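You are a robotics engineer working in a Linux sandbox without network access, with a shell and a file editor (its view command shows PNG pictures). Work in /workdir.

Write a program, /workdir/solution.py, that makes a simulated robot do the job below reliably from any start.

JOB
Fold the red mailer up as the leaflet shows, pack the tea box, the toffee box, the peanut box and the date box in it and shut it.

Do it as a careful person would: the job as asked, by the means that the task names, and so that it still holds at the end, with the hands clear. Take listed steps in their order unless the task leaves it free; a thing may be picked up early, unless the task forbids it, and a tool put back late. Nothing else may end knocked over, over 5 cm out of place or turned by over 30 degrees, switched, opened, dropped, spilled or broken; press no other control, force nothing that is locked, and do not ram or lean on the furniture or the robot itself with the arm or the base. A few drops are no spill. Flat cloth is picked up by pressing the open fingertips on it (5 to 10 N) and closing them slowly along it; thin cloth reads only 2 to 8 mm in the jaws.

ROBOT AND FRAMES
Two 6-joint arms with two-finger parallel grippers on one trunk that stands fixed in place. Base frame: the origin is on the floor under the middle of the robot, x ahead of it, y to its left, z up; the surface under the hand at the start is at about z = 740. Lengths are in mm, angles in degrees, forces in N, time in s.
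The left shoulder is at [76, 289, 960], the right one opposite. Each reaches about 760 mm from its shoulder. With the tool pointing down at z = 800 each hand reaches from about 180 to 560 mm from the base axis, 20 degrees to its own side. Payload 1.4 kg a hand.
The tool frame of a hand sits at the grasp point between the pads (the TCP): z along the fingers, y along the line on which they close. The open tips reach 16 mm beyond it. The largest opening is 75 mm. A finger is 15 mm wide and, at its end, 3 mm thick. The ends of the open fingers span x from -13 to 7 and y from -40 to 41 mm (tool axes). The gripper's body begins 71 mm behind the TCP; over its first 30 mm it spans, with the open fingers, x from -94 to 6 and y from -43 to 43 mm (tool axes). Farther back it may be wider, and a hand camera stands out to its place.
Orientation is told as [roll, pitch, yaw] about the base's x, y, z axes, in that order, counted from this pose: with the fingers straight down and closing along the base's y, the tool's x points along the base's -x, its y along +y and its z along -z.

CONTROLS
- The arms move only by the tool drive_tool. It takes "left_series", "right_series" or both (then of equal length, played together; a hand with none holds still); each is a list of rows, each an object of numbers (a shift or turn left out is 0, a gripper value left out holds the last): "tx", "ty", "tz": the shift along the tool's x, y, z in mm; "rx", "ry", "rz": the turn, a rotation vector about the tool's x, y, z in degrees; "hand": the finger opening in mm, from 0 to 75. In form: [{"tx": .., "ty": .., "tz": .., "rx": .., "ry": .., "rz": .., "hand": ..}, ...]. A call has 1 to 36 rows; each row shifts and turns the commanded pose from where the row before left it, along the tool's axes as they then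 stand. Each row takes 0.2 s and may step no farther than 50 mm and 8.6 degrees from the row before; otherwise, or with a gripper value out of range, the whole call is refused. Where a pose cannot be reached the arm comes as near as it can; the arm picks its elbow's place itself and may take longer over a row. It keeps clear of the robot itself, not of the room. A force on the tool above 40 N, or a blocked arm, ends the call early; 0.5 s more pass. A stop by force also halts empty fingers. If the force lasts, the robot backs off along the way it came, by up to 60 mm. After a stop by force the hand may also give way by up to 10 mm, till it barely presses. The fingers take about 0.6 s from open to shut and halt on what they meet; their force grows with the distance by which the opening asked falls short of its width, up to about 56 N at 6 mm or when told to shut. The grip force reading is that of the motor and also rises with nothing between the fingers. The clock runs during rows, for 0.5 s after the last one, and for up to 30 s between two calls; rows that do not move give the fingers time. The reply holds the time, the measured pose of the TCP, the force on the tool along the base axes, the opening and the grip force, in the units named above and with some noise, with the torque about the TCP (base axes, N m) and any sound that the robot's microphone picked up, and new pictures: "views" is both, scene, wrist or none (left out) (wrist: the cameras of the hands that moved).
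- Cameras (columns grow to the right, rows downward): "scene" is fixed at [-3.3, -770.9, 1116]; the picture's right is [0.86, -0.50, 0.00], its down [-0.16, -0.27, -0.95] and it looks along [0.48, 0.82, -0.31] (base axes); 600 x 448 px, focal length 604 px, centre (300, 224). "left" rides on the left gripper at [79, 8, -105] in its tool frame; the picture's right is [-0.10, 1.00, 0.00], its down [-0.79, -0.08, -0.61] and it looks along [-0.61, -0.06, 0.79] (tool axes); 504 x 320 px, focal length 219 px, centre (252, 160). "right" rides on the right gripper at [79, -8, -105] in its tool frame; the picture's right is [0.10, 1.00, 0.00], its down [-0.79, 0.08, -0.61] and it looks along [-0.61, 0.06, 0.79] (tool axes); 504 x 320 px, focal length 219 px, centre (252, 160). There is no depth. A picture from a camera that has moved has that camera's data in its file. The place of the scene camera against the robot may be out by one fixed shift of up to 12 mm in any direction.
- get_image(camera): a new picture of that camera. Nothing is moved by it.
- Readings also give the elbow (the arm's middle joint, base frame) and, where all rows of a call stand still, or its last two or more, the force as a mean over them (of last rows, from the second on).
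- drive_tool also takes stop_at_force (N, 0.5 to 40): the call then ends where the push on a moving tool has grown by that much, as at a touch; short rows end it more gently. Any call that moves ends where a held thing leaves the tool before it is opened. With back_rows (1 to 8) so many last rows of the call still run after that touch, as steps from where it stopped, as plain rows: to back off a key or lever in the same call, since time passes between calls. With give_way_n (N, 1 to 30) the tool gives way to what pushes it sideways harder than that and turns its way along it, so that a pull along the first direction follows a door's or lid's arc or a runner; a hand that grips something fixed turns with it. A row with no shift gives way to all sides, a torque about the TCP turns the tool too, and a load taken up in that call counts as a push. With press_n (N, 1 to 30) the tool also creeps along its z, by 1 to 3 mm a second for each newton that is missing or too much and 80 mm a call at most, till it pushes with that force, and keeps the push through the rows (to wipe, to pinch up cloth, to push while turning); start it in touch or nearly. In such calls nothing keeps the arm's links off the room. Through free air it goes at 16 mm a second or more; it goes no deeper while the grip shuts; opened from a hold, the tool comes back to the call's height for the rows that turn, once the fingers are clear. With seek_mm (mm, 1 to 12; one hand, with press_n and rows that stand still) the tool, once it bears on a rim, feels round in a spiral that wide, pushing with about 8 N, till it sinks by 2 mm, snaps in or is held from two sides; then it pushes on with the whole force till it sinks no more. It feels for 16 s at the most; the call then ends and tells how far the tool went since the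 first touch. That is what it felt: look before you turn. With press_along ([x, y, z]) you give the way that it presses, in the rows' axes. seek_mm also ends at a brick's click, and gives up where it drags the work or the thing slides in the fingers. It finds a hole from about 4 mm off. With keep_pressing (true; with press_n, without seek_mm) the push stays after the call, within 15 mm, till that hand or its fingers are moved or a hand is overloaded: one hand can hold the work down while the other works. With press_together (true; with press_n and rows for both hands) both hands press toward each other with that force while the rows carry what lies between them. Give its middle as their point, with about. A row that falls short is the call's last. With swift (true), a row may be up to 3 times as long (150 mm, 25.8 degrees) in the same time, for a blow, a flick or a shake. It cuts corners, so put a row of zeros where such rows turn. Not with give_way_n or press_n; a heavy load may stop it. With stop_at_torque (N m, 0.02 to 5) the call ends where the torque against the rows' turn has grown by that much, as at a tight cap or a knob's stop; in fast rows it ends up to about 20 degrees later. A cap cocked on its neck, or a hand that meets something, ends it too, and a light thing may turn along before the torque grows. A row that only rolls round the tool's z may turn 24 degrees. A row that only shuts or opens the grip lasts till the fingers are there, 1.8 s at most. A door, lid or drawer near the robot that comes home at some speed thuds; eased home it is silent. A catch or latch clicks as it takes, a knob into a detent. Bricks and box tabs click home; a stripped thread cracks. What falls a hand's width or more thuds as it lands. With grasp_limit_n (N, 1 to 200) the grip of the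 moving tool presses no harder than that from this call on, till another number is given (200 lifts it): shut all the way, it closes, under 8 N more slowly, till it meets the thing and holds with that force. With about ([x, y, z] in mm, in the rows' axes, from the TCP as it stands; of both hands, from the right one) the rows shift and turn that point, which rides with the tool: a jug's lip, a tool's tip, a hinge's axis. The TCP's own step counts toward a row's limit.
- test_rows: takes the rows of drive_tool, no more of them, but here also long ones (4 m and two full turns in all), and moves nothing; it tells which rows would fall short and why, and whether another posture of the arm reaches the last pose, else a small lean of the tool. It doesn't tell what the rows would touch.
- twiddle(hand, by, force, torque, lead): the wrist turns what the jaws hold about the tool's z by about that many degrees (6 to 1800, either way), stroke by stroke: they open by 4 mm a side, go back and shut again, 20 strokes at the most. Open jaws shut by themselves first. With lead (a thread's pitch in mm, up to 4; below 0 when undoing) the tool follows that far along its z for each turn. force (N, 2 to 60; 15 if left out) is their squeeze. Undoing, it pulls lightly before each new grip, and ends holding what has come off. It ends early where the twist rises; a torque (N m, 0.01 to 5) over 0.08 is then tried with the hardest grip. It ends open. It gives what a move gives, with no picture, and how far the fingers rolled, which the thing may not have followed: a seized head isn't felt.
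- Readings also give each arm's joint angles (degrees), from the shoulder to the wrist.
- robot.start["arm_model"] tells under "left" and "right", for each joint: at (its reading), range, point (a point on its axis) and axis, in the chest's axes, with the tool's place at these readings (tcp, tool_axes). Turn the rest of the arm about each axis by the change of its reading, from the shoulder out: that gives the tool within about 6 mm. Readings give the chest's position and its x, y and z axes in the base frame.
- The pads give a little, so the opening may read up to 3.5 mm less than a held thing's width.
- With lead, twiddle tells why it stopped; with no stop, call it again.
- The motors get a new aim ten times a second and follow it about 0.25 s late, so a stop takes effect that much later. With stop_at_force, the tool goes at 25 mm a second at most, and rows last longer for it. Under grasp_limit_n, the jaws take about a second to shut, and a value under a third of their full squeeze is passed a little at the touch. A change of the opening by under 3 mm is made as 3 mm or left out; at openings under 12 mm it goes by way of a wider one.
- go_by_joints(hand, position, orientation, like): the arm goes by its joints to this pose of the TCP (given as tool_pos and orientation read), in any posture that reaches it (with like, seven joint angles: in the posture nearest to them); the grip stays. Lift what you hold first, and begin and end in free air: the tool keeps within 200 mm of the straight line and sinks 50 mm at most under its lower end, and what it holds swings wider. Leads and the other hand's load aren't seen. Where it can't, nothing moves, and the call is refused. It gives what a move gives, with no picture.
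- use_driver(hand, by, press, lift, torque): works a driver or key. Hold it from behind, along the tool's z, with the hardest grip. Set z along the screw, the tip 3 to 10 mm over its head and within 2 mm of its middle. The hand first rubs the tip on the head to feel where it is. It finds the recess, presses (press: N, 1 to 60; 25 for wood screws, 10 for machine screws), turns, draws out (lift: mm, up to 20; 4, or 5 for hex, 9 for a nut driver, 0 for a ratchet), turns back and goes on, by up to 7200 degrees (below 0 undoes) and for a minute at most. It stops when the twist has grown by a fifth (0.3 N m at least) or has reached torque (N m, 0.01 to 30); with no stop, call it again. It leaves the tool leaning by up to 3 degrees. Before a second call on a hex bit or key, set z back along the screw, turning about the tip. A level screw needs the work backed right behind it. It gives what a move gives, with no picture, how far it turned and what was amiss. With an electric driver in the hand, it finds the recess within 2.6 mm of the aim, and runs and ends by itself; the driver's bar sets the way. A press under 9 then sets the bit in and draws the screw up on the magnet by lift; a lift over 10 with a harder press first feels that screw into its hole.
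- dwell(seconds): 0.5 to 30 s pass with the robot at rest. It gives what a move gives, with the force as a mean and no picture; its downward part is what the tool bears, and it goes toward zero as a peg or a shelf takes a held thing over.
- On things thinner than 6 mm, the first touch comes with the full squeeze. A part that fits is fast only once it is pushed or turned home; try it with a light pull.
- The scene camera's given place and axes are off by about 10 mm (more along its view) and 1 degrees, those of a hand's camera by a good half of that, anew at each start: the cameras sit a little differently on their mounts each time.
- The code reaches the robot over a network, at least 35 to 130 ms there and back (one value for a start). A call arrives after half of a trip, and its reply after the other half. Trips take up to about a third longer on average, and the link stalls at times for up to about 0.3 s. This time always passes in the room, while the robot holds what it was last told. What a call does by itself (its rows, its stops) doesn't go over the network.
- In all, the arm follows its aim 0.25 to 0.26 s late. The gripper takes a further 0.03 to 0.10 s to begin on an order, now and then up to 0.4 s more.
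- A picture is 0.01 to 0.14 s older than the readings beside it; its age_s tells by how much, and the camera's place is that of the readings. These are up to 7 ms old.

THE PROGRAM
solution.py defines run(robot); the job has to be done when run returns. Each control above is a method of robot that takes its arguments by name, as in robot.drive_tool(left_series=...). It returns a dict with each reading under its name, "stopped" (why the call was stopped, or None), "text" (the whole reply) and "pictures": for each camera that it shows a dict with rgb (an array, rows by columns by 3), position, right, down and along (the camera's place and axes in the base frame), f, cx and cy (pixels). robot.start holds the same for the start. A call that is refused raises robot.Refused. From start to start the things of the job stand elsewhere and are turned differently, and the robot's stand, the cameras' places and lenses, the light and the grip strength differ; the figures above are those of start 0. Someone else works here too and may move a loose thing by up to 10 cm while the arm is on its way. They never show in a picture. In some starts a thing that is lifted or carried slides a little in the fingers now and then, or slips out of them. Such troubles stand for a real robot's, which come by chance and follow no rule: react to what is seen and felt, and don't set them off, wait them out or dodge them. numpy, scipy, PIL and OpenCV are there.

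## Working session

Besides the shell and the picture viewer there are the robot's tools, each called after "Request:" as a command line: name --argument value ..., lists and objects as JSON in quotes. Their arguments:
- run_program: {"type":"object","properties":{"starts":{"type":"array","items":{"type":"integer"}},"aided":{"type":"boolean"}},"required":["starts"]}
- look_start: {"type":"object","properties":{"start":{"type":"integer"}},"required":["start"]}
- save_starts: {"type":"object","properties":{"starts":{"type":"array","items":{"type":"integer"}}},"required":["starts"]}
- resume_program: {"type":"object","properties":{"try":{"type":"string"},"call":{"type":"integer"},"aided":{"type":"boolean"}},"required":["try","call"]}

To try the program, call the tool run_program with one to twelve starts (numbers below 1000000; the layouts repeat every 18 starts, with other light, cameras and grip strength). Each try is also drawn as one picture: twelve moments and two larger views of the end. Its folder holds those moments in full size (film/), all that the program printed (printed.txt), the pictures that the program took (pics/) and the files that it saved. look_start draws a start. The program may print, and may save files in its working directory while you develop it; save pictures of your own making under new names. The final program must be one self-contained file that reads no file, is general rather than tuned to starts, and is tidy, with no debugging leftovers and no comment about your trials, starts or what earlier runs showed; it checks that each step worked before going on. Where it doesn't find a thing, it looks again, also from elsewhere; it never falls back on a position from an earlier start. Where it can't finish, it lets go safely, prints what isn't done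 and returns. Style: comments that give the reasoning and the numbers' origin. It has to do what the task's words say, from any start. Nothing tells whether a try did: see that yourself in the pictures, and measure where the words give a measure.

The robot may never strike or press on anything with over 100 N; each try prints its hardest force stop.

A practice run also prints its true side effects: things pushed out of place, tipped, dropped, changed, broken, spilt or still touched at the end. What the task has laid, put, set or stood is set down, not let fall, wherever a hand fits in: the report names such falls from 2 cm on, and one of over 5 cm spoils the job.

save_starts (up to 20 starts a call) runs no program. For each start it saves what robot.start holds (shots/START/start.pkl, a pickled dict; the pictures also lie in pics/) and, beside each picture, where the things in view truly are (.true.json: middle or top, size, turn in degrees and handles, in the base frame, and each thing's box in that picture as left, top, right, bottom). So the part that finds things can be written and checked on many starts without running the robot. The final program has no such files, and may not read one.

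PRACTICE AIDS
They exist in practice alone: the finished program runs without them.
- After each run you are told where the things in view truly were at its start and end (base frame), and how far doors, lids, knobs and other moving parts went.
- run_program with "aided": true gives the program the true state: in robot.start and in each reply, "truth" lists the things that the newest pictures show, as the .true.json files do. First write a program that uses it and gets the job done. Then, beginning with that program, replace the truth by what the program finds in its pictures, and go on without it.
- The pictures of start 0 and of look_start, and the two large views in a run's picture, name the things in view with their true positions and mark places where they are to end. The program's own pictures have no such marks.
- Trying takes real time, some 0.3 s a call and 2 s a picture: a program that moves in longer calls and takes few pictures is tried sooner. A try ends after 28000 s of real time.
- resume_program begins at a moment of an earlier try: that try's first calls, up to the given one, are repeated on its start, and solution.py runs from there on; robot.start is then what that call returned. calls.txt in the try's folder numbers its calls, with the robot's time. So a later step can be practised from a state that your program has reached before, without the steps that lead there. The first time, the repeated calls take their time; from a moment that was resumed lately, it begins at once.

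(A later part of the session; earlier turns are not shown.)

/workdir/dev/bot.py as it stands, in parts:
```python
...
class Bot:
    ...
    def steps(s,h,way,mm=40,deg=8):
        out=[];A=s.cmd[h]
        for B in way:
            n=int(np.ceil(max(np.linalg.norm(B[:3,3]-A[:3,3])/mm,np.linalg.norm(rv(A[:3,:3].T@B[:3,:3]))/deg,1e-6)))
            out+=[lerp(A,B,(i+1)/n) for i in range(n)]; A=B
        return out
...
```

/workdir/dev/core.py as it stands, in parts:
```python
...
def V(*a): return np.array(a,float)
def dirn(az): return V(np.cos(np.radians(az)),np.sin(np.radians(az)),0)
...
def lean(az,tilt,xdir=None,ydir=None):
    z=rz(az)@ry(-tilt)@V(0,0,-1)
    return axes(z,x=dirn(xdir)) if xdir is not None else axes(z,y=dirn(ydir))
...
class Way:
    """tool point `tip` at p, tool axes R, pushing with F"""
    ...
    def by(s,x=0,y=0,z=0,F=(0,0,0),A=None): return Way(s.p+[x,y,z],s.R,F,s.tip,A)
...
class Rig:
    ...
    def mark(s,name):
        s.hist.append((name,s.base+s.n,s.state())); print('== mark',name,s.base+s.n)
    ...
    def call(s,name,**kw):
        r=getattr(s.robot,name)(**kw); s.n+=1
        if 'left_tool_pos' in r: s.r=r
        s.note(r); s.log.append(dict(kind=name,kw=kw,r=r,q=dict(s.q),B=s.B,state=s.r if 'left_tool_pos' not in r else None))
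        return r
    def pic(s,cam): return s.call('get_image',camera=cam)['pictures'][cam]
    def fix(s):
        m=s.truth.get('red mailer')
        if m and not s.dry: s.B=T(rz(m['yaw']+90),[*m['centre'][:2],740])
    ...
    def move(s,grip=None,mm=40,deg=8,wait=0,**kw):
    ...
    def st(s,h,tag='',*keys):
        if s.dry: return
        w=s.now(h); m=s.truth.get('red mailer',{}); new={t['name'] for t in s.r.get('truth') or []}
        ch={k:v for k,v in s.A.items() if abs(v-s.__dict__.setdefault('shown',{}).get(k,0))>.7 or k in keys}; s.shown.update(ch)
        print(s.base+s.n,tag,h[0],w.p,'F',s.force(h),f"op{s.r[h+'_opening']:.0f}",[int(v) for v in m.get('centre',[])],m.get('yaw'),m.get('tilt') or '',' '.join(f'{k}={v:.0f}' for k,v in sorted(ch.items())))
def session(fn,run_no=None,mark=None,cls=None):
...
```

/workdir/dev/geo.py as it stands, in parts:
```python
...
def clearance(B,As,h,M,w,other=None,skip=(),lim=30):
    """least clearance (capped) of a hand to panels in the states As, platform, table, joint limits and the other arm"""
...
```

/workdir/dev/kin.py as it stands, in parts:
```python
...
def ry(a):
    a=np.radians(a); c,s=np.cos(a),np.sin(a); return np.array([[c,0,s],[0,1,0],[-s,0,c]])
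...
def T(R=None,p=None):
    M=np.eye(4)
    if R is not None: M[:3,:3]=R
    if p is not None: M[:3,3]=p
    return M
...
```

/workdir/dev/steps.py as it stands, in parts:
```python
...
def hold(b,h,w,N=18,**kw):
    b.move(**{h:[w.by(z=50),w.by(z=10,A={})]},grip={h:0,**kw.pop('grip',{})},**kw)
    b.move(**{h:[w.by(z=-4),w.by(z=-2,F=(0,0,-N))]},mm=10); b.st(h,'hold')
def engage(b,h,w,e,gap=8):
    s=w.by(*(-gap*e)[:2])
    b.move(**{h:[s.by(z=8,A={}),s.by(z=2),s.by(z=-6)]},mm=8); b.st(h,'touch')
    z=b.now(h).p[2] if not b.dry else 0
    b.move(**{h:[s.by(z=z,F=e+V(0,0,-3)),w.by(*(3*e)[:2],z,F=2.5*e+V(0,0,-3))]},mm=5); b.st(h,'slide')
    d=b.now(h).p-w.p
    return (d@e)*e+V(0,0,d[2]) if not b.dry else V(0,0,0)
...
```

```bash
cd /workdir; cat dev/steps.py; cat dev/geo.py; cat dev/kin.py; cat dry o p
```

```text
from core import *
def drag(b,x,y=0):
    c=V(55,0,3); R=lean(-40,25,ydir=50); w=Way(c,R); d=inv(b.B)@V(x,y,740,1)
    b.move(left=[w.by(z=40),w.by(z=5)],right=Way((-30,-200,130),lean(30,25,xdir=-120)),grip={'left':0})
    b.move(left=[w.by(F=(0,0,-2)),w.by(F=(0,0,-7)),w.by(d[0],d[1],F=V(0,0,-7)+3*unit([d[0],d[1],0])),w.by(d[0],d[1],F=(0,0,-1)),w.by(d[0],d[1],30)],mm=10)
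    b.st('left','dragged')
    if b.dry: b.B=T(None,[x,y,740])
    b.fix()
def hold(b,h,w,N=18,**kw):
    b.move(**{h:[w.by(z=50),w.by(z=10,A={})]},grip={h:0,**kw.pop('grip',{})},**kw)
    b.move(**{h:[w.by(z=-4),w.by(z=-2,F=(0,0,-N))]},mm=10); b.st(h,'hold')
def engage(b,h,w,e,gap=8):
    s=w.by(*(-gap*e)[:2])
    b.move(**{h:[s.by(z=8,A={}),s.by(z=2),s.by(z=-6)]},mm=8); b.st(h,'touch')
    z=b.now(h).p[2] if not b.dry else 0
    b.move(**{h:[s.by(z=z,F=e+V(0,0,-3)),w.by(*(3*e)[:2],z,F=2.5*e+V(0,0,-3))]},mm=5); b.st(h,'slide')
    d=b.now(h).p-w.p
    return (d@e)*e+V(0,0,d[2]) if not b.dry else V(0,0,0)
def back_wall(b):
    H=Way((-18,0,3),lean(-35,42,xdir=70))
    e=dirn(160.4); k=dirn(70.4); op=50
    R0_=Rv(k*6)@axes(np.sin(np.radians(40))*k-V(0,0,np.cos(np.radians(40))),y=e)
    if R0_[2,0]>0: R0_=R0_@rz(180)
    tip=V(7,-np.sign(R0_[:,1]@e)*op/2,16); E=V(196,-105,0)
    w=Way(E,R0_,tip=tip); toH=unit((H.p-E)*[1,1,0])
    hold(b,'left',H,right=w.by(*(-8*e)[:2],30),grip={'right':op})
    d=engage(b,'right',w,e)
    b.move(right=[w.by(*d,F=5*toH+V(0,0,-2))],mm=6); b.st('right','pre')
    R90=lean(90,50,xdir=-90)
    def at(a):
        G=ry(-a); r=np.interp(a,[25,60],[144.5,115]); N=np.interp(a,[25,70],[5,0]); Ft=np.interp(a,[0,10],[0,1.5])
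        R=slerp(R0_,R90,np.clip((a-10)/80,0,1)) if a<=90 else ry((90-a)*.25)@R90
        return Way(d+V(51.5,0,1.5)+G@V(r,-100 if a>40 else -105,-1.5),R,G@(N*toH+V(0,0,Ft)),tip,{'BW':min(a,140)})
    b.move(right=[at(a) for a in (5,15,25,34)],mm=14); b.st('right','first')
    b.move(right=[at(a) for a in (25,15)]+[at(10).by(),at(10).by(*(-10*e))],mm=20); b.st('right','set')
    b.move(right=[w.by(*(d-10*e)),w.by(*(d+[0,0,2]),F=5*toH)],mm=10); b.st('right','again')
    for seg in ((5,15),(25,35),(45,60),(75,90),(105,122)):
        b.move(right=[at(a) for a in seg],mm=14); b.st('right',seg[-1])
    b.move(left=[H.by(z=5),H.by(-30,60,25,A={}),H.by(-20,200,60,A={})],mm=25); b.st('right','alone')
    b.move(right=[at(132),at(145).by(F=(0,0,-3),A={'BW':140})],mm=10); b.st('right','down')
    b.call('dwell',seconds=3); b.st('right','held'); b.pic('scene')
    w=at(82); w.F*=0
    b.move(right=[at(120),at(100),w,w.by(0,-80,40,A={})],mm=25); b.st('right','free')
"""offline model: mailer panels (frame: x toward lid, y left, z=0 table), hands, arms; distances and drawing"""
import numpy as np, cv2
from kin import *
from scipy.spatial import ConvexHull
def _p(uv,s): return np.array([(v,s*u) for u,v in uv],float)
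def _sym(uv): return np.vstack([_p(uv,1),_p(uv,-1)[::-1]])
PAN={'base':(None,None,None,_sym([(93,-51.5),(93,51.5)])),
 'FW':('base',(-51.5,0),(0,1),_sym([(90,-111.8),(90,-51.5)])),
 'BW':('base',(51.5,0),(0,-1),_sym([(90,51.5),(90,112.4)])),
 'LID':('BW',(112.4,0),(0,-1),_sym([(82,112.4),(82,212)])),
 'TF':('LID',(212,0),(0,-1),_sym([(76,212),(76,248),(73,257),(67,263.5),(58,266.6)]))}
for n,s in (('L',1),('R',-1)):
    ear=[(90,55),(131,55),(135,59),(135,95),(110,109.7),(90,110.3)]
    PAN[n+'FE']=('FW',(0,90*s),(s,0),_p([(u,-v) for u,v in ear],s))
    PAN[n+'BE']=('BW',(0,90*s),(s,0),_p(ear,s))
    PAN[n+'OW']=('base',(0,93.25*s),(s,0),_p([(93.25,-53),(154.4,-53),(154.4,53),(93.25,53)],s))
    PAN[n+'WT']=(n+'OW',(0,154.4*s),(s,0),_p([(154.4,-49.3),(161.1,-49),(161.1,49),(154.4,49.3)],s))
    PAN[n+'IW']=(n+'WT',(0,161.1*s),(s,0),_p([(161.1,-49),(218,-46),(218,46),(161.1,49)],s))
    PAN[n+'LW']=('LID',(0,82*s),(s,0),_p([(82,113),(93,117),(102,122.5),(112,131.5),(122,143.5),(132,157),(132,186.5),(82,204)],s))
def frames(A):
    F={'base':np.eye(4)}
    for k,(par,piv,ax,_) in PAN.items():
        if par:
            c=np.r_[piv,1.5]; R=Rv(np.r_[ax,0.]*A.get(k,0)); F[k]=F[par]@T(R,c-R@c)
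    return F
def xf(M,P): return np.asarray(P)@M[:3,:3].T+M[:3,3]
def boxpts(x,y,z): return np.array([(a,b,c) for a in x for b in y for c in z],float)
def cyl(a,b,r,n=10):
    a=np.array(a,float);b=np.array(b,float); d=unit(b-a); u=unit(np.cross(d,[.3,.5,.8])); v=np.cross(d,u)
    t=np.arange(n)*2*np.pi/n; c=r*(np.cos(t)[:,None]*u+np.sin(t)[:,None]*v); return np.vstack([a+c,b+c])
LEV=[(16,-3,2.5),(-10,-23,8),(-30,-43,14.5),(-42,-63,19),(-50,-92,21),(-62,-92,21)]
def handparts(h,w):
    P={}
    for s in (1,-1):
        for i,(a,b) in enumerate(zip(LEV,LEV[1:])):
            P[f'f{"+" if s>0 else "-"}{i}']=np.array([(x,s*(w/2+t),z) for z,x0,th in (a,b) for x in (7,x0) for t in (0,th)],float)
    P['body']=boxpts((-94,7),(-43,43),(-62,-100))
    P['wrist']=cyl((-44,0,-100),(-44,0,-166),31)
    P['cam']=boxpts((74,106),(8*SG[h]-15,8*SG[h]+15),(-103,-135))
    P['stalk']=boxpts((-10,80),(-12,12),(-112,-135))
    return P
def armparts(h,M):
    q,_=ik(h,M); F=chain(h,q)
    return {'j5':xf(F[4],cyl((0,0,-30),(0,0,40),32)),'j5m':xf(F[3],cyl((-60,0,74),(60,0,74),33)),'j4':xf(F[3],cyl((0,-40,0),(0,40,0),34)),
      'fore':xf(F[2],cyl((-55,0,20),(-60,0,245),33)),'upper':xf(F[1],cyl((0,0,0),(0,0,264),40))}
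def solids(h,M,w,B,arm=True):
    S={k:xf(M,p) for k,p in handparts(h,w).items()}
    if arm: S.update({k:xf(inv(B),p) for k,p in armparts(h,B@M).items()})
    return S
def panels(A):
    F=frames(A); return {k:xf(F[k],np.vstack([np.c_[PAN[k][3],np.full(len(PAN[k][3]),z)] for z in (0,3)])) for k in PAN}
def dist(P,Q):
    """distance of two convex point sets (Frank-Wolfe GJK), negative = depth"""
    D=(P[:,None]-Q[None]).reshape(-1,3); H=ConvexHull(D); e=H.equations[:,3].max()
    return e   # lower bound when apart, exact depth when overlapping
def near(S1,S2,lim=8,skip=()):
    out={}
    for a,P in S1.items():
        for b,Q in S2.items():
            if b in skip or (P.min(0)-Q.max(0)).max()>lim or (Q.min(0)-P.max(0)).max()>lim: continue
            d=dist(P,Q)
            if d<lim: out[a,b]=d
    return out
def world(B):
    return {'plat':xf(inv(B),boxpts((-200,140),(-400,400),(600,893))),'post':xf(inv(B),boxpts((-60,60),(-60,60),(893,1500)))}
def check(B,A,hands,lim=5,arms=25):
    S={h:solids(h,M,w,B) for h,(M,w) in hands.items()}; Pn=panels(A); msg=[]
    for h in S:
        m=margin(h,B@hands[h][0])
        if m<4: msg.append(f'{h[0]}:LIM{ik(h,B@hands[h][0])[0].round()}')
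        best={}
        for (a,b),d in {**near(S[h],Pn,lim),**near(S[h],world(B),20)}.items():
            if d<best.get(b,(99,))[0]: best[b]=(d,a)
        msg+=[f'{h[0]}.{a}-{b}:{d:.0f}' for b,(d,a) in best.items()]
        z=min((P[:,2].min(),k) for k,P in S[h].items() if k[-1]!='0')
        if z[0]<lim: msg.append(f'{h[0]}.{z[1]}-table:{z[0]:.0f}')
    if len(S)==2:
        n=near(S['left'],S['right'],arms)
        if n: k=min(n,key=n.get); msg.append(f'ARMS {k[0]}-{k[1]}:{n[k]:.0f}')
    return ' '.join(msg)
def draw(B,A,hands,views=((200,25),(270,5),(180,89)),size=330,scale=0.6,centre=(0,0,90),title=''):
    sol=[(P,(200,50,50)) for P in panels(A).values()]
    for h,(M,w) in hands.items(): sol+=[(P,(90,140,230) if h=='left' else (90,200,110)) for P in solids(h,M,w,B).values()]
    ims=[]
    for az,el in views:
        d=rz(az)@ry(-el)@[1.,0,0]; r=rz(az+90)@[1.,0,0]; u=np.cross(d,r)
        im=np.full((size,size,3),255,'u1'); Z=np.full((size,size),-1e9,'f4'); yy,xx=np.mgrid[:size,:size]
        for P,col in sol:
            Q=(P-centre)@np.array([r*scale,-u*scale,d*scale]).T+[size/2,size/2,0]; H=ConvexHull(Q)
            for sx,eq in zip(H.simplices,H.equations):
                if eq[2]<0.02: continue
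                m=np.zeros((size,size),'u1'); cv2.fillConvexPoly(m,(Q[sx,:2]*16).astype('i4'),1,shift=4); i=np.nonzero(m)
                z=np.minimum(-(eq[0]*i[1]+eq[1]*i[0]+eq[3])/eq[2],Q[sx,2].max()); k=z>Z[i]; j=(i[0][k],i[1][k]); Z[j]=z[k]
                im[j]=np.array(col)*(0.55+0.45*abs(eq[:3]@unit([.4,-.5,.77])))
        ims.append(im)
    im=np.hstack(ims); cv2.putText(im,title,(4,14),0,.45,(0,0,0)); return im
def sheet(ims,cols=2,path='/workdir/tmp/m.png'):
    ims=list(ims)+[0*ims[0]+255]*(-len(ims)%cols)
    cv2.imwrite(path,np.vstack([np.hstack(ims[i:i+cols]) for i in range(0,len(ims),cols)])[...,::-1])
def clearance(B,As,h,M,w,other=None,skip=(),lim=30):
    """least clearance (capped) of a hand to panels in the states As, platform, table, joint limits and the other arm"""
    S=solids(h,M,w,B); c={'lim':margin(h,B@M)*2}
    for A in As:
        for (a,b),d in near(S,panels(A),lim).items():
            if b in skip and a[0]=='f' and a[-1]=='0': continue
            c[a+'-'+b]=min(d,c.get(a+'-'+b,99))
    for (a,b),d in near(S,world(B),lim).items(): c[a+'-'+b]=d
    for k,P in S.items():
        if k[-1]!='0': c[k+'-table']=P[:,2].min()-(18 if k[0]!='f' else -5)
    for o in other or []:
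        for (a,b),d in near(S,solids('left' if h=='right' else 'right',*o,B),lim+15).items(): c[a+'-o.'+b]=min(d-15,c.get(a+'-o.'+b,99))
    return sorted((round(v),k) for k,v in c.items())[:4]
def search(f,x0,sd,n=150,seed=0):
    rng=np.random.default_rng(seed); x=np.array(x0,float); sc=lambda c:-np.log(sum(np.exp(-min(v,40)/4) for v,_ in c))*4; best=f(x)
    for i in range(n):
        y=x+np.array(sd)*rng.normal(size=len(x))*(1-i/n*.8)*(rng.random(len(x))<.6); c=f(y)
        if c and sc(c)>sc(best): x,best=y,c
    return x.round(),best
import numpy as np
from scipy.spatial.transform import Rotation as Rot
R0 = np.diag([-1.0, 1.0, -1.0])
def rx(a):
    a=np.radians(a); c,s=np.cos(a),np.sin(a); return np.array([[1,0,0],[0,c,-s],[0,s,c]])
def ry(a):
    a=np.radians(a); c,s=np.cos(a),np.sin(a); return np.array([[c,0,s],[0,1,0],[-s,0,c]])
def rz(a):
    a=np.radians(a); c,s=np.cos(a),np.sin(a); return np.array([[c,-s,0],[s,c,0],[0,0,1]])
def T(R=None,p=None):
    M=np.eye(4)
    if R is not None: M[:3,:3]=R
    if p is not None: M[:3,3]=p
    return M
def inv(M):
    return T(M[:3,:3].T, -M[:3,:3].T@M[:3,3])
def rpy2R(o): return rz(o[2])@ry(o[1])@rx(o[0])@R0
def R2rpy(R): return Rot.from_matrix(R@R0.T).as_euler('xyz',degrees=True)
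def rv(R): return Rot.from_matrix(R).as_rotvec(degrees=True)
def Rv(v): return Rot.from_rotvec(v,degrees=True).as_matrix()
def unit(v):
    v=np.asarray(v,float); return v/np.linalg.norm(v)
SG={'left':1,'right':-1}
LIM=np.array([[-148,173],[-88,118],[2,175],[-88,88],[2,178],[-118,118]],float)
L1,L2,A2,L3,L4,OFF=264.0,252.24,13.76,74.0,166.3,44.0
def chain(side,q):
    """frames after each joint"""
    s=SG[side]
    F=[]
    M=T(rz(-s*q[0]),[60,300*s,960]); F.append(M)
    M=M@T(ry(q[1]),[20,0,0]); F.append(M)
    M=M@T(ry(q[2]),[0,0,L1]); F.append(M)
    M=M@T(ry(q[3]),[-60,0,245]); F.append(M)
    M=M@T(rx(-s*(q[4]-90)),[0,0,L3]); F.append(M)
    M=M@T(rz(-s*q[5])); F.append(M)
    M=M@T(None,[OFF,0,L4]); F.append(M)
    return F
def fk(side,q): return chain(side,q)[-1]
def ik(side,M):
    s=SG[side]; R=M[:3,:3]
    W=M[:3,3]-L4*R[:,2]-OFF*R[:,0]-[60,300*s,960]
    az=np.degrees(np.arctan2(W[1],W[0]))
    Rl=rz(-az)@R; z=Rl[:,2]
    a=np.degrees(np.arcsin(np.clip(-z[1],-1,1)))
    tot=np.degrees(np.arctan2(z[0],z[2]))%360
    E=(ry(tot)@rx(a)).T@Rl
    q6=-s*np.degrees(np.arctan2(E[1,0],E[0,0]))
    r=np.hypot(W[0],W[1])-20-L3*np.sin(np.radians(tot)); h=W[2]-L3*np.cos(np.radians(tot))
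    d=np.hypot(r,h)
    c=(d*d-L1*L1-L2*L2)/(2*L1*L2)
    over=max(0,d-L1-L2)
    e=np.arccos(np.clip(c,-1,1))
    q2=np.degrees(np.arctan2(r,h)-np.arctan2(L2*np.sin(e),L1+L2*np.cos(e)))
    q3=np.degrees(e)+A2
    q=np.array([-s*az,q2,q3,tot-q2-q3,90-s*a,q6])
    return q,over
def margin(side,M):
    q,over=ik(side,M)
    m=np.minimum(q-LIM[:,0],LIM[:,1]-q)
    m[2]=min(m[2],q[2]-A2-15)
    return m.min()-over
def q6(r,side):
    q=r[side+'_joint angles']; return np.array(q[:2]+q[3:],float)
def pose(r,side): return T(rpy2R(r[side+'_orientation']),r[side+'_tool_pos'])
def jac(side,q,tip=(0,0,0)):
    F=chain(side,q); s=SG[side]; p=(F[-1]@np.r_[tip,1])[:3]
    ax=[-s*F[0][:3,2],F[1][:3,1],F[2][:3,1],F[3][:3,1],-s*F[4][:3,0],-s*F[5][:3,2]]
    return np.array([np.r_[np.cross(a,p-f[:3,3]),a] for a,f in zip(ax,F)]).T
#!/usr/bin/env python3
import sys,os,pickle; sys.path.insert(0,'/workdir/dev'); sys.path.insert(0,'/workdir')
from core import *
class Fake:
    Refused=Exception; dry=True
    def __init__(s,st): s.start=st; s.r=dict(st); s.r['pictures']={}; s.t=0
    def drive_tool(s,**kw):
        b=robot_b[0]
        for h in SG:
            for row in kw.get(h+'_series',[]):
                if 'hand' in row: s.r[h+'_opening']=row['hand']
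            M=fk(h,ik(h,b.goal[h].M)[0]-b.cal[h]); s.r[h+'_tool_pos']=list(M[:3,3]); s.r[h+'_orientation']=list(R2rpy(M[:3,:3]))
        s.t+=.6+.2*max(len(kw.get(h+'_series',[])) for h in SG); s.r['clock']=round(s.t,1)
        return dict(s.r)
    def dwell(s,seconds): s.t+=seconds; return dict(s.r)
    def get_image(s,camera): return dict(pictures={camera:s.start['pictures'][camera]},stopped=None)
import solution
os.chdir('/workdir/tmp')
f=Fake(pickle.load(open('/workdir/shots/17/start.pkl','rb'))); solution.run(f)
print('\n'.join(l[:220] for l in open('out.txt').read().splitlines() if not l.startswith('==')).replace('np.float64','')); print('dry time',round(f.t))
if len(sys.argv)>1:
    import geo; I=robot_b[0].ims
    geo.sheet([geo.draw(*I[int(i)][:3],title=I[int(i)][3],size=280,scale=.52) for i in sys.argv[1:]])
#!/bin/bash
cat $(ls -d /workdir/runs/* | tail -1)/out.txt | cut -c1-220 | head -${1:-70}
#!/bin/bash
cd /workdir; D=$(ls -d /workdir/runs/* | tail -1); python3 dev/mont.py $(ls $D/pics/*.png | grep -v 000_ | tail -${1:-6}) "${@:2}"
```

View /workdir/tmp/leaf.png

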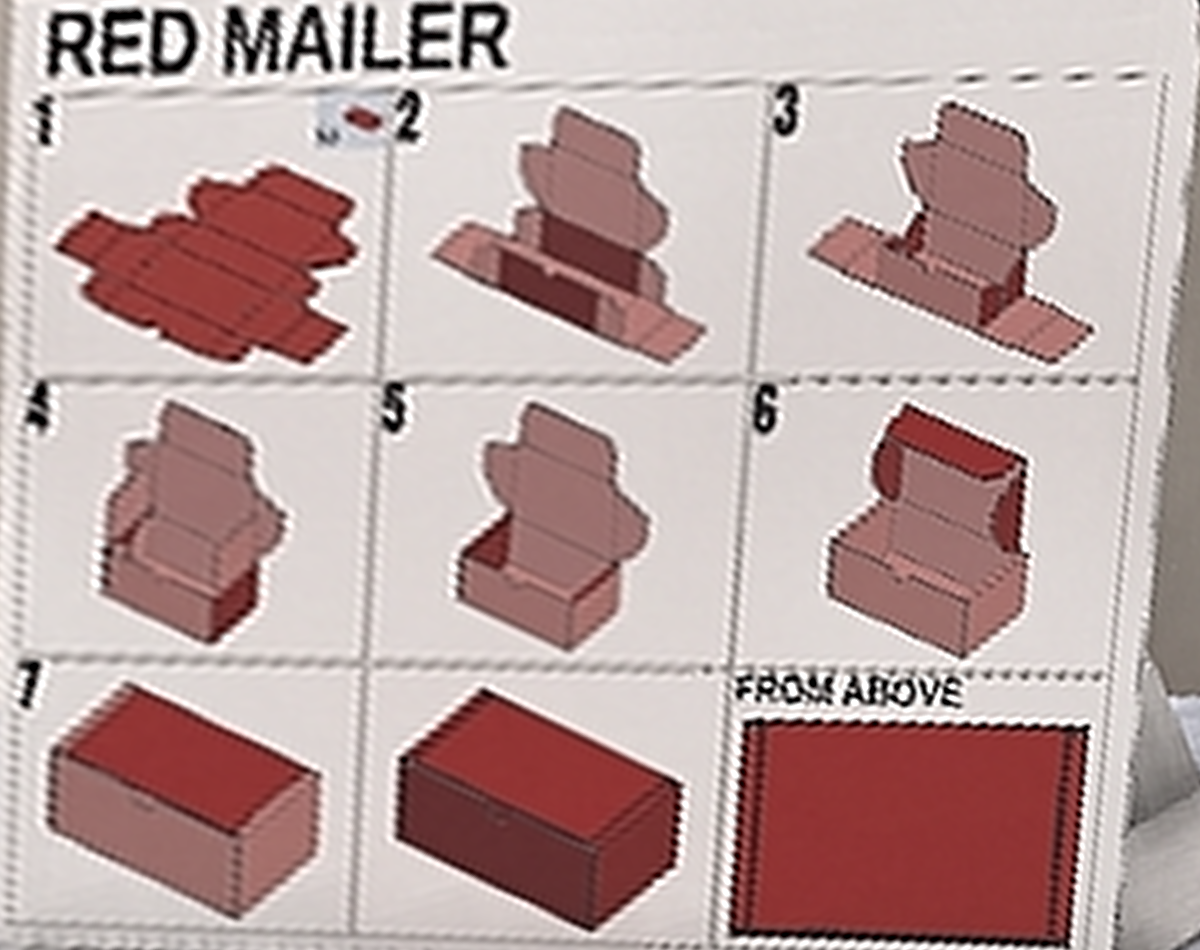

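```bash
cd /workdir; ./o; ls runs/025_start17 runs/025_start17/film runs/025_start17/pics; python3 -c "
import json
d=json.load(open('shots/17/pics/000_scene.true.json'))
for t in d['things']: print(json.dumps(t)[:420])
"
```

```text
4 hold l [-19.8   1.1  -1.4] F [  0.3   0.  -18.3] op0 [415, 3, 741] -90.0  
5 touch r [ 202.7 -109.1   -4.3] F [ 0.   0.2 -0.1] op50 [415, 3, 741] -90.0  
6 slide r [ 198.9 -105.3   -4.5] F [-3.1  0.9 -3.4] op50 [415, 3, 741] -90.0  
7 pre r [ 197.1 -104.8   -5.3] F [-4.9  1.7 -0.9] op50 [415, 3, 741] -90.0  
8 first r [ 176.1 -105.6   73.7] F [-4.7  1.6 -0.5] op50 [415, 3, 741] -90.0  BW=24 LID=12 RLW=9
9 set r [ 206.1 -109.1   19.6] F [-0.3 -0.2  0.4] op50 [415, 3, 741] -90.0  BW=6 LID=0 RLW=1
10 again r [ 197.3 -103.4   -1.1] F [-3.9  2.1 -1.4] op50 [415, 3, 741] -90.0  BW=4 LID=-1 RLW=0
11 15 r [ 192.  -104.    33.3] F [-4.4  2.  -0.3] op50 [415, 3, 741] -90.0  BW=14 LID=4 RLW=4
12 35 r [ 172.9 -104.5   76.4] F [-4.5  1.4 -1.2] op50 [415, 3, 741] -90.0  BW=28 LID=12 RLW=6
13 60 r [ 134.7 -104.2  111.5] F [-2.9  2.1 -3.4] op50 [415, 3, 741] -90.0  BW=51
14 90 r [  67.1 -100.9  125.4] F [-2.8  0.4 -1.4] op50 [415, 3, 741] -90.0  BW=81 LID=10 RLW=4
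15 122 r [  -7.9 -100.9   93.9] F [-0.5  0.6 -2. ] op50 [415, 3, 741] -90.0  BW=122 LID=7
16 alone r [  -8.  -100.9   93.9] F [-0.3  0.8 -2.2] op50 [413, 3, 742] -92.0  LID=5
17 down r [ -37.9 -100.6   66.1] F [ 0.1  0.2 -3.3] op50 [410, 2, 742] -94.0  LID=10 RBE=-2 RLW=8
18 held r [ -37.9 -100.6   66.2] F [ 0.2  0.3 -3.4] op50 [410, 2, 742] -94.0  LID=9 RBE=-4
20 free r [  71.2 -181.   150.6] F [-0.3 -0.2  0.5] op50 [404, 5, 742] -97.0  LBE=-1 RBE=-1
== mark back 20
== mark end 20
runs/025_start17:
calls.txt
film
film.png
hist.pkl
log.pkl
out.txt
pics
printed.txt
solution.py

runs/025_start17/film:
00_0s.png
01_7s.png
02_14s.png
03_14s.png
04_19s.png
05_26s.png
06_31s.png
07_36s.png
08_42s.png
09_42s.png
10_42s.png
11_45s.png

runs/025_start17/pics:
026_scene.json
026_scene.png
{"name": "red mailer", "centre": [432.0, 25.0, 741.0], "size": [186.0, 103.0, 3.0], "yaw": -90.0, "tilt": 0, "foot_top_z": [740.0, 743.0], "box": [277, 247, 383, 294]}
{"name": "tea box", "centre": [442.0, 459.0, 749.0], "size": [60.0, 36.0, 18.0], "yaw": -10.0, "tilt": 0, "foot_top_z": [740.0, 758.0], "box": [115, 373, 183, 423]}
{"name": "red mailer inside", "top": [436.0, 25.0, 743.0], "size": [142.0, 76.0], "yaw": -90.0}
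{"name": "toffee box", "centre": [561.0, 333.0, 749.0], "size": [60.0, 36.0, 18.0], "yaw": 17.0, "tilt": 0, "foot_top_z": [740.0, 758.0], "box": [111, 311, 169, 339]}
{"name": "peanut box", "centre": [483.0, -364.0, 749.0], "size": [60.0, 36.0, 18.0], "yaw": -113.0, "tilt": 0, "foot_top_z": [740.0, 758.0], "box": [368, 198, 399, 213]}
{"name": "date box", "centre": [665.0, -302.0, 749.0], "size": [60.0, 36.0, 18.0], "yaw": 169.0, "tilt": 0, "foot_top_z": [740.0, 758.0], "box": [281, 196, 312, 211]}
{"name": "red mailer left front ear", "centre": [352.0, 137.0, 741.0], "handles": [[356.0, 154.0, 741.0]], "moves": "turns", "axis": [1.0, 0.0, 0.0], "pivot": [350.0, 115.0, 741.0], "now": -0.0, "shut_open": [90.0, 0.0], "box": [330, 293, 379, 312]}
{"name": "red mailer front wall", "centre": [351.0, 25.0, 741.0], "moves": "turns", "axis": [0.0, 1.0, 0.0], "pivot": [381.0, 25.0, 741.0], "now": 0.0, "shut_open": [90.0, 0.0], "box": [341, 256, 418, 302]}
{"name": "red mailer left outer wall", "centre": [433.0, 149.0, 741.0], "moves": "turns", "axis": [1.0, 0.0, 0.0], "pivot": [433.0, 118.0, 741.0], "now": -0.0, "shut_open": [90.0, 0.0], "box": [254, 282, 340, 311]}
{"name": "red mailer left wall top", "centre": [433.0, 182.0, 741.0], "moves": "turns", "axis": [1.0, 0.0, 0.0], "pivot": [433.0, 179.0, 741.0], "now": -0.0, "shut_open": [90.0, 0.0], "box": [255, 297, 319, 312]}
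{"name": "red mailer left inner wall", "centre": [433.0, 215.0, 741.0], "handles": [[433.0, 238.0, 741.0]], "moves": "turns", "axis": [1.0, 0.0, 0.0], "pivot": [433.0, 186.0, 741.0], "now": -0.0, "shut_open": [90.0, 0.0], "box": [234, 299, 317, 330]}
{"name": "red mailer left back ear", "centre": [513.0, 137.0, 741.0], "handles": [[509.0, 154.0, 741.0]], "moves": "turns", "axis": [1.0, 0.0, 0.0], "pivot": [515.0, 114.0, 741.0], "now": 0.0, "shut_open": [90.0, 0.0], "box": [236, 275, 275, 293]}
{"name": "red mailer right front ear", "centre": [351.0, -88.0, 741.0], "handles": [[355.0, -105.0, 741.0]], "moves": "turns", "axis": [-1.0, 0.0, 0.0], "pivot": [349.0, -65.0, 741.0], "now": -0.0, "shut_open": [90.0, 0.0], "box": [385, 248, 420, 261]}
{"name": "red mailer back wall", "centre": [514.0, 24.0, 741.0], "moves": "turns", "axis": [0.0, -1.0, 0.0], "pivot": [484.0, 24.0, 741.0], "now": -0.0, "shut_open": [90.0, 0.0], "box": [243, 243, 327, 282]}
{"name": "red mailer right outer wall", "centre": [432.0, -99.0, 741.0], "moves": "turns", "axis": [-1.0, 0.0, 0.0], "pivot": [432.0, -69.0, 741.0], "now": -0.0, "shut_open": [90.0, 0.0], "box": [328, 237, 396, 256]}
{"name": "red mailer left lid wing", "centre": [595.0, 128.0, 741.0], "handles": [[605.0, 150.0, 741.0]], "moves": "turns", "axis": [1.0, 0.0, 0.0], "pivot": [593.0, 106.0, 741.0], "now": 0.0, "shut_open": [90.0, 0.0], "box": [187, 265, 244, 281]}
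```

View /workdir/runs/025_start17/film.png

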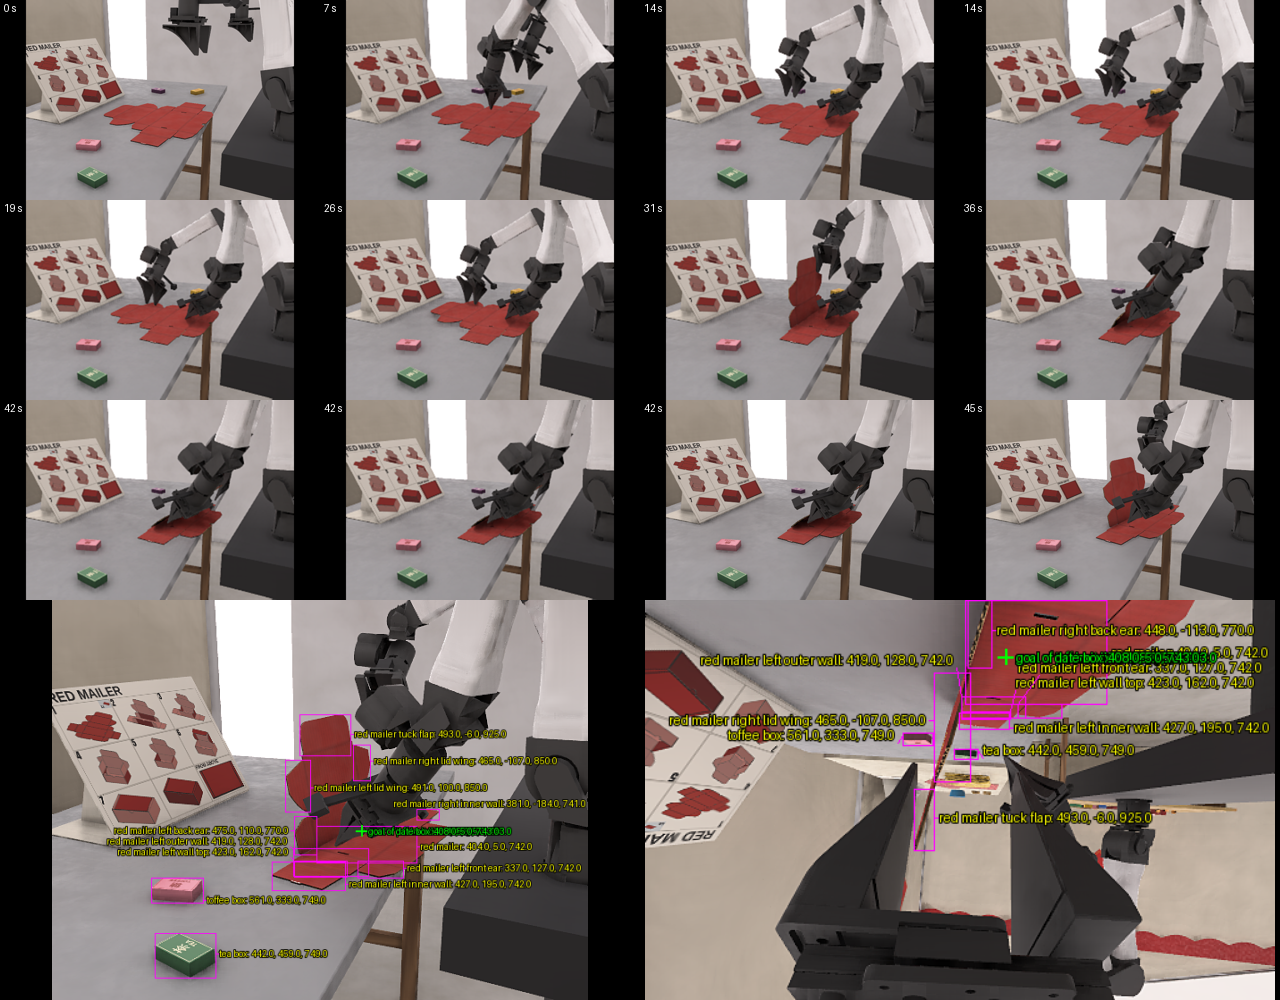

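```bash
cd /workdir; cat >> dev/steps.py <<'EOF'
def park(b,h):
    s=SG[h]; return Way((-40,s*190,150),lean(-s*60,25,xdir=s*120))
def front_wall(b):
    H=Way((10,25,3),lean(-90,42,xdir=90))
    e=dirn(0); op=30
    R=ry(-12)@lean(90,35,xdir=-90)
    tip=V(7,-np.sign(R[:,1]@e)*op/2,16); y=-30
    w=Way((-111.8,y,0),R,tip=tip)
    b.move(left=H.by(-10,60,90),right=w.by(-8,-30,80),grip={'right':op})
    b.fix()
    hold(b,'left',H,right=w.by(-8,0,30))
    d=engage(b,'right',w,e)
    b.move(right=[w.by(*d,F=V(5,0,-2))],mm=6); b.st('right','pre')
    def at(a,r,N,Ft=1.5):
        G=ry(a); return Way(d+V(-51.5,0,1.5)+G@V(-r,y,-1.5),R,G@V(N,0,Ft*min(1,a/10)),tip,{'FW':min(a,140)})
    b.move(right=[at(a,60.3,5,2.5) for a in (5,15,25,34)],mm=6); b.st('right','first')
    b.move(right=[at(a,60.3,5) for a in (25,15)]+[at(10,60.3,0,0),at(10,70,0,0)],mm=20); b.st('right','set')
    b.move(right=[w.by(*(d-10*e)),w.by(*(d+[0,0,1]),F=4*e)],mm=10); b.st('right','again')
    for seg in ((5,15),(25,35),(45,60),(75,90),(105,122),(132,145)):
        b.move(right=[at(a,np.interp(a,[0,50],[60.3,46]),np.interp(a,[10,50],[4,0]),2.5) for a in seg],mm=8); b.st('right',seg[-1])
    w=at(145,46,0,6); b.move(right=[w],mm=10); b.st('right','down')
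    b.call('dwell',seconds=6); b.st('right','held'); b.pic('scene')
    w=at(75,46,0,0)
    b.move(right=[at(120,46,0),at(100,46,0),w,w.by(0,-20,60,A={})],mm=25); b.st('right','free')
    b.move(left=[H.by(z=5),H.by(0,50,70,A={})],mm=25); b.st('left','free','FW','BW')
EOF
cat > solution.py <<'EOF'
import sys; sys.path.insert(0,'/workdir/dev')
from steps import *
def f(b):
    b.A['BW']=80
    front_wall(b); b.mark('front')
run=session(f,25,'back')
EOF
./dry 1 8 13 17
```

```text
# {} [10. 25. 13.] l.j5m-TF:-4
# {} [-119.8  -30.     8. ] l.f+0-base:-5 l.j5m-LID:-3 l.j5m-TF:-4 l.j5m-LLW:5
# {'FW': 5} [-111.7  -30.     5.3] l.f+0-base:-5 l.j5m-LID:-3 l.j5m-TF:-4 l.j5m-LLW:5 r.f+0-FW:-0
# {'FW': 15} [-110.1  -30.    15.7] l.f+0-base:-5 l.j5m-LID:-3 l.j5m-TF:-4 l.j5m-LLW:5 r.f+0-FW:0
# {'FW': 25} [-106.8  -30.    25.6] l.f+0-base:-5 l.j5m-LID:-3 l.j5m-TF:-4 l.j5m-LLW:5 r.f+0-FW:0
# {'FW': 34} [-102.3  -30.    34. ] l.f+0-base:-5 l.j5m-LID:-3 l.j5m-TF:-4 l.j5m-LLW:5 r.f+0-FW:-0
# {'FW': 25} [-106.8  -30.    25.6] l.f+0-base:-5 l.j5m-LID:-3 l.j5m-TF:-4 l.j5m-LLW:5 r.f+0-FW:0
# {'FW': 15} [-110.1  -30.    15.7] l.f+0-base:-5 l.j5m-LID:-3 l.j5m-TF:-4 l.j5m-LLW:5 r.f+0-FW:0
# {'FW': 10} [-111.1  -30.    10.5] l.f+0-base:-5 l.j5m-LID:-3 l.j5m-TF:-4 l.j5m-LLW:5 r.f+0-FW:-0
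# {'FW': 10} [-120.7  -30.    12.2] l.f+0-base:-5 l.j5m-LID:-3 l.j5m-TF:-4 l.j5m-LLW:5
# {'FW': 5} [-110.3  -30.     5.1] l.f+0-base:-5 l.j5m-LID:-3 l.j5m-TF:-4 l.j5m-LLW:5 r.f+0-FW:-1
# {'FW': 15} [-106.   -30.    14.5] l.f+0-base:-5 l.j5m-LID:-3 l.j5m-TF:-4 l.j5m-LLW:5 r.f+0-FW:-4
# {'FW': 25} [-100.3  -30.    22.6] l.f+0-base:-5 l.j5m-LID:-3 l.j5m-TF:-4 l.j5m-LLW:5 r.f+0-FW:-5
# {'FW': 35} [-93.6 -30.   29.1] l.f+0-base:-5 l.j5m-LID:-3 l.j5m-TF:-4 l.j5m-LLW:5 r.f+0-FW:-5
# {'FW': 45} [-86.1 -30.   34. ] l.f+0-base:-5 l.j5m-LID:-3 l.j5m-TF:-4 l.j5m-LLW:5 r.f+0-FW:-5
# {'FW': 60} [-75.8 -30.   40.6] l.f+0-base:-5 l.j5m-LID:-3 l.j5m-TF:-4 l.j5m-LLW:5 r.f+0-FW:-4 ARMS body-f-2:17
# {'FW': 75} [-64.9 -30.   45.5] l.f+0-base:-5 l.j5m-LID:-3 l.j5m-TF:-4 l.j5m-LLW:5 r.f+0-FW:-1 ARMS body-f-2:18
# {'FW': 90} [-53.  -30.   47.5] l.f+0-base:-5 l.j5m-LID:-3 l.j5m-TF:-4 l.j5m-LLW:5 r.f+0-FW:-0 ARMS f-3-f-1:16
# {'FW': 105} [-41.  -30.   46.3] l.f+0-base:-5 l.body-FW:1 l.j5m-LID:-3 l.j5m-TF:-4 l.j5m-LLW:5 r.f+0-FW:0 ARMS f-4-f-1:16
# {'FW': 122} [-28.4 -30.   41.3] l.f+0-base:-5 l.body-FW:2 l.j5m-LID:-3 l.j5m-TF:-4 l.j5m-LLW:5 r.f+0-FW:-0 ARMS f-4-f-2:13
# {'FW': 132} [-21.8 -30.   36.7] l.f+0-base:-5 l.f-3-FW:-0 l.j5m-LID:-3 l.j5m-TF:-4 l.j5m-LLW:5 r.f+0-FW:-0 ARMS body-f+3:10
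# {'FW': 140} [-14.7 -30.   29.1] l.f+0-base:-5 l.f-2-FW:-3 l.j5m-LID:-3 l.j5m-TF:-4 l.j5m-LLW:5 r.f+0-FW:-4 ARMS body-f+3:4
# {'FW': 140} [-14.7 -30.   29.1] l.f+0-base:-5 l.f-2-FW:-3 l.j5m-LID:-3 l.j5m-TF:-4 l.j5m-LLW:5 r.f+0-FW:-4 ARMS body-f+3:4
# {'FW': 120} [-29.8 -30.   42.1] l.f+0-base:-5 l.body-FW:1 l.j5m-LID:-3 l.j5m-TF:-4 l.j5m-LLW:5 r.f+0-FW:0 ARMS f-3-f-2:14
# {'FW': 100} [-45.  -30.   47.1] l.f+0-base:-5 l.j5m-LID:-3 l.j5m-TF:-4 l.j5m-LLW:5 r.f+0-FW:-0 ARMS f-4-f-1:16
# {'FW': 75} [-64.9 -30.   45.5] l.f+0-base:-5 l.j5m-LID:-3 l.j5m-TF:-4 l.j5m-LLW:5 r.f+0-FW:-1 ARMS body-f-2:18
# {} [-64.9 -50.  105.5] l.f+0-base:-5 l.j5m-LID:-3 l.j5m-TF:-4 l.j5m-LLW:5
# {} [10. 75. 73.] 
dry time 37
```

```bash
cd /workdir; cat > tmp/s1.py <<'EOF'
import sys; sys.path.insert(0,'/workdir/dev')
from core import *
import geo
B=T(None,[410,0,740])
for hx,hy,az,tilt in ((10,30,-115,42),(10,30,-110,40),(10,35,-120,40),(5,35,-120,42)):
  for y,lt in ((-30,35),(-40,35)):
    H=Way((hx,hy,3),lean(az,tilt,xdir=az+180))
    R=ry(-12)@lean(90,lt,xdir=-90); op=30; tip=V(7,-np.sign(R[0,1])*op/2,16)
    out=[]
    for a,r in ((0,60.3),(90,46),(140,46)):
        w=Way(V(-51.5,0,1.5)+ry(a)@V(-r,y,-1.5),R,tip=tip)
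        out.append(geo.clearance(B,[{'FW':a}],'right',w.M,op,[(H.M,0)],skip=('FW',))[:2])
    print(hx,hy,az,tilt,y,geo.clearance(B,[{'FW':140}],'left',H.M,0,skip=('base',))[:2],out)
EOF
python3 tmp/s1.py
```

```text
10 30 -115 42 -30 [(4, 'cam-table'), (6, 'f-1-FW')] [[(18, 'f+1-FW'), (23, 'cam-table')], [(7, 'f+1-FW'), (15, 'f-1-o.f+3')], [(-5, 'f-2-o.f+3'), (-5, 'f-2-o.f+4')]]
10 30 -115 42 -40 [(4, 'cam-table'), (6, 'f-1-FW')] [[(18, 'f+1-FW'), (23, 'cam-table')], [(7, 'f+1-FW'), (23, 'f-2-o.f+3')], [(4, 'f-2-o.f+3'), (4, 'f-2-o.f+4')]]
10 30 -110 40 -30 [(6, 'f-0-FW'), (6, 'f-1-FW')] [[(18, 'f+1-FW'), (23, 'cam-table')], [(7, 'f+1-FW'), (10, 'f-1-o.f-3')], [(-7, 'f-2-o.f+3'), (-7, 'f-2-o.f+4')]]
10 30 -110 40 -40 [(6, 'f-0-FW'), (6, 'f-1-FW')] [[(18, 'f+1-FW'), (23, 'cam-table')], [(7, 'f+1-FW'), (19, 'f-2-o.f+3')], [(2, 'f-2-o.f+3'), (2, 'f-2-o.f+4')]]
10 35 -120 40 -30 [(6, 'f-0-FW'), (6, 'f-1-FW')] [[(18, 'f+1-FW'), (23, 'cam-table')], [(7, 'f+1-FW'), (16, 'f-2-o.f+3')], [(-5, 'f-2-o.f+3'), (-5, 'f-2-o.f+4')]]
10 35 -120 40 -40 [(6, 'f-0-FW'), (6, 'f-1-FW')] [[(18, 'f+1-FW'), (23, 'cam-table')], [(7, 'f+1-FW'), (24, 'f+2-FW')], [(3, 'f-3-o.body'), (4, 'f-2-o.f+3')]]
5 35 -120 42 -30 [(2, 'f-0-FW'), (2, 'f-1-FW')] [[(18, 'f+1-FW'), (23, 'cam-table')], [(7, 'f+1-FW'), (17, 'f-2-o.f+3')], [(-3, 'f-3-o.body'), (-2, 'f-2-o.body')]]
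5 35 -120 42 -40 [(2, 'f-0-FW'), (2, 'f-1-FW')] [[(18, 'f+1-FW'), (23, 'cam-table')], [(7, 'f+1-FW'), (24, 'f+2-FW')], [(4, 'f-3-o.body'), (6, 'f-2-o.body')]]
```

```bash
cd /workdir; python3 - <<'EOF'
s=open('dev/steps.py').read()
s=s[:s.index('def park')]
s+='''def front_wall(b):
    H=Way((8,25,3),lean(-112,40,xdir=90-22))
    e=dirn(0); op=30
    R=ry(-12)@lean(90,35,xdir=-90)
    tip=V(7,-np.sign(R[:,1]@e)*op/2,16); y=-15
    w=Way((-111.8,y,0),R,tip=tip)
    hold(b,'left',H,right=w.by(-8,0,30),grip={'right':op})
    d=engage(b,'right',w,e)
    b.move(right=[w.by(*d,F=V(5,0,-2))],mm=6); b.st('right','pre')
    def at(a,r,N,Ft=1.5):
        G=ry(a); return Way(d+V(-51.5,0,1.5)+G@V(-r,np.interp(a,[50,120],[y,-62]),-1.5),R,G@V(N,0,Ft*min(1,a/10)),tip,{'FW':min(a,140)})
    b.move(right=[at(a,60.3,5,2.5) for a in (5,15,25,34)],mm=6); b.st('right','first')
    b.move(right=[at(a,60.3,5) for a in (25,15)]+[at(10,60.3,0,0),at(10,70,0,0)],mm=20); b.st('right','set')
    b.move(right=[w.by(*(d-10*e)),w.by(*(d+[0,0,1]),F=4*e)],mm=10); b.st('right','again')
    for seg in ((5,15),(25,35),(45,60),(75,90),(105,122),(132,145)):
        b.move(right=[at(a,np.interp(a,[0,50],[60.3,46]),np.interp(a,[10,50],[4,0]),2.5) for a in seg],mm=8); b.st('right',seg[-1])
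    w=at(145,46,0,6); b.move(right=[w],mm=10); b.st('right','down')
    b.call('dwell',seconds=6); b.st('right','held'); b.pic('scene')
    w=at(75,46,0,0)
    b.move(right=[at(120,46,0),at(100,46,0),w,w.by(0,-20,60,A={})],mm=25); b.st('right','free')
    b.move(left=[H.by(z=5),H.by(0,50,70,A={})],mm=25); b.st('left','free','FW','BW')
'''
open('dev/steps.py','w').write(s)
EOF
cat > solution.py <<'EOF'
import sys; sys.path.insert(0,'/workdir/dev')
from steps import *
def f(b):
    front_wall(b); b.mark('front')
run=session(f,23,'canon')
EOF
./dry | grep -v "^# {'FW': [0-9]\{1,2\}}"
```

```text
# {} [ 8. 25. 13.] 
# {} [-119.8  -15.     8. ] l.f+0-base:-5
# {'FW': 105} [-41.  -51.9  46.3] l.f+0-base:-5 r.f+0-FW:0
# {'FW': 122} [-28.4 -62.   41.3] l.f+0-base:-5 r.f+0-FW:-0
# {'FW': 132} [-21.8 -62.   36.7] l.f+0-base:-5 r.f+0-FW:-0
# {'FW': 140} [-14.7 -62.   29.1] l.f+0-base:-5 l.f-1-FW:3 r.f+0-FW:-4
# {'FW': 140} [-14.7 -62.   29.1] l.f+0-base:-5 l.f-1-FW:3 r.f+0-FW:-4
# {'FW': 120} [-29.8 -62.   42.1] l.f+0-base:-5 r.f+0-FW:0
# {'FW': 100} [-45.  -48.6  47.1] l.f+0-base:-5 r.f+0-FW:-0
# {} [-64.9 -51.8 105.5] l.f+0-base:-5
# {} [ 8. 75. 73.] 
dry time 36
```

Request:
resume_program --try "023_start17" --call 2 --aided true

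```text
start 17: the program ran to its end; ended at 44 s after 19 calls; force stops 0; side effects: none; picture: runs/026_start17/film.png
truly, at the start (base frame, mm): red mailer middle [432.0, 25.0, 741.0], turned -90.0 degrees; tea box middle [442.0, 459.0, 749.0], turned -10.0 degrees; red mailer inside top [436.0, 25.0, 743.0], turned -90.0 degrees; toffee box middle [561.0, 333.0, 749.0], turned 17.0 degrees; peanut box middle [483.0, -364.0, 749.0], turned -113.0 degrees; date box middle [665.0, -302.0, 749.0], turned 169.0 degrees; red mailer left front ear middle [352.0, 137.0, 741.0], turned to -0.0 degrees (shut 90.0, open 0.0); red mailer front wall middle [351.0, 25.0, 741.0], turned to 0.0 degrees (shut 90.0, open 0.0); red mailer left outer wall middle [433.0, 149.0, 741.0], turned to -0.0 degrees (shut 90.0, open 0.0); red mailer left wall top middle [433.0, 182.0, 741.0], turned to -0.0 degrees (shut 90.0, open 0.0); red mailer left inner wall middle [433.0, 215.0, 741.0], turned to -0.0 degrees (shut 90.0, open 0.0); red mailer left back ear middle [513.0, 137.0, 741.0], turned to 0.0 degrees (shut 90.0, open 0.0); red mailer right front ear middle [351.0, -88.0, 741.0], turned to -0.0 degrees (shut 90.0, open 0.0); red mailer back wall middle [514.0, 24.0, 741.0], turned to -0.0 degrees (shut 90.0, open 0.0); red mailer right outer wall middle [432.0, -99.0, 741.0], turned to -0.0 degrees (shut 90.0, open 0.0); red mailer left lid wing middle [595.0, 128.0, 741.0], turned to 0.0 degrees (shut 90.0, open 0.0)
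truly, at the end (base frame, mm): red mailer middle [415.0, 6.0, 742.0], turned -88.0 degrees; tea box middle [442.0, 459.0, 749.0], turned -10.0 degrees; red mailer inside top [419.0, 6.0, 743.0], turned -88.0 degrees; toffee box middle [561.0, 333.0, 749.0], turned 17.0 degrees; peanut box middle [483.0, -364.0, 749.0], turned -113.0 degrees; date box middle [665.0, -302.0, 749.0], turned 169.0 degrees; red mailer left outer wall middle [410.0, 130.0, 742.0], turned to 0.0 degrees (shut 90.0, open 0.0); red mailer left back ear middle [491.0, 122.0, 742.0], turned to 0.1 degrees (shut 90.0, open 0.0); red mailer left wall top middle [409.0, 164.0, 742.0], turned to -0.0 degrees (shut 90.0, open 0.0); red mailer left front ear middle [330.0, 115.0, 742.0], turned to 0.0 degrees (shut 90.0, open 0.0); red mailer front wall middle [334.0, 3.0, 742.0], turned to 1.0 degrees (shut 90.0, open 0.0); red mailer right front ear middle [339.0, -110.0, 742.0], turned to 0.0 degrees (shut 90.0, open 0.0); red mailer left inner wall middle [407.0, 197.0, 742.0], turned to -0.0 degrees (shut 90.0, open 0.0); red mailer back wall middle [497.0, 9.0, 742.0], turned to 0.0 degrees (shut 90.0, open 0.0); red mailer right outer wall middle [420.0, -118.0, 742.0], turned to 0.0 degrees (shut 90.0, open 0.0); red mailer right wall top middle [422.0, -152.0, 742.0], turned to -0.0 degrees (shut 90.0, open 0.0)
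truly, parts that move: red mailer left front ear turns from 90 (shut) to 0 (open) degrees: -0 at the start, -0 to -0 on the way, 0 at the end; red mailer front wall turns from 90 (shut) to 0 (open) degrees: 0 at the start, 0 to 1 on the way, 1 at the end; red mailer left outer wall turns from 90 (shut) to 0 (open) degrees: -0 at the start, -0 to -0 on the way, 0 at the end; red mailer left wall top turns from 90 (shut) to 0 (open) degrees: -0 at the start, -0 to -0 on the way, -0 at the end; red mailer left inner wall turns from 90 (shut) to 0 (open) degrees: -0 at the start, -0 to -0 on the way, -0 at the end; red mailer left back ear turns from 90 (shut) to 0 (open) degrees: 0 at the start, 0 to 0.1 on the way, 0.1 at the end; red mailer right front ear turns from 90 (shut) to 0 (open) degrees: -0 at the start, -0 to -0 on the way, 0 at the end; red mailer back wall turns from 90 (shut) to 0 (open) degrees: -0 at the start, -0 to -0 on the way, 0 at the end
```

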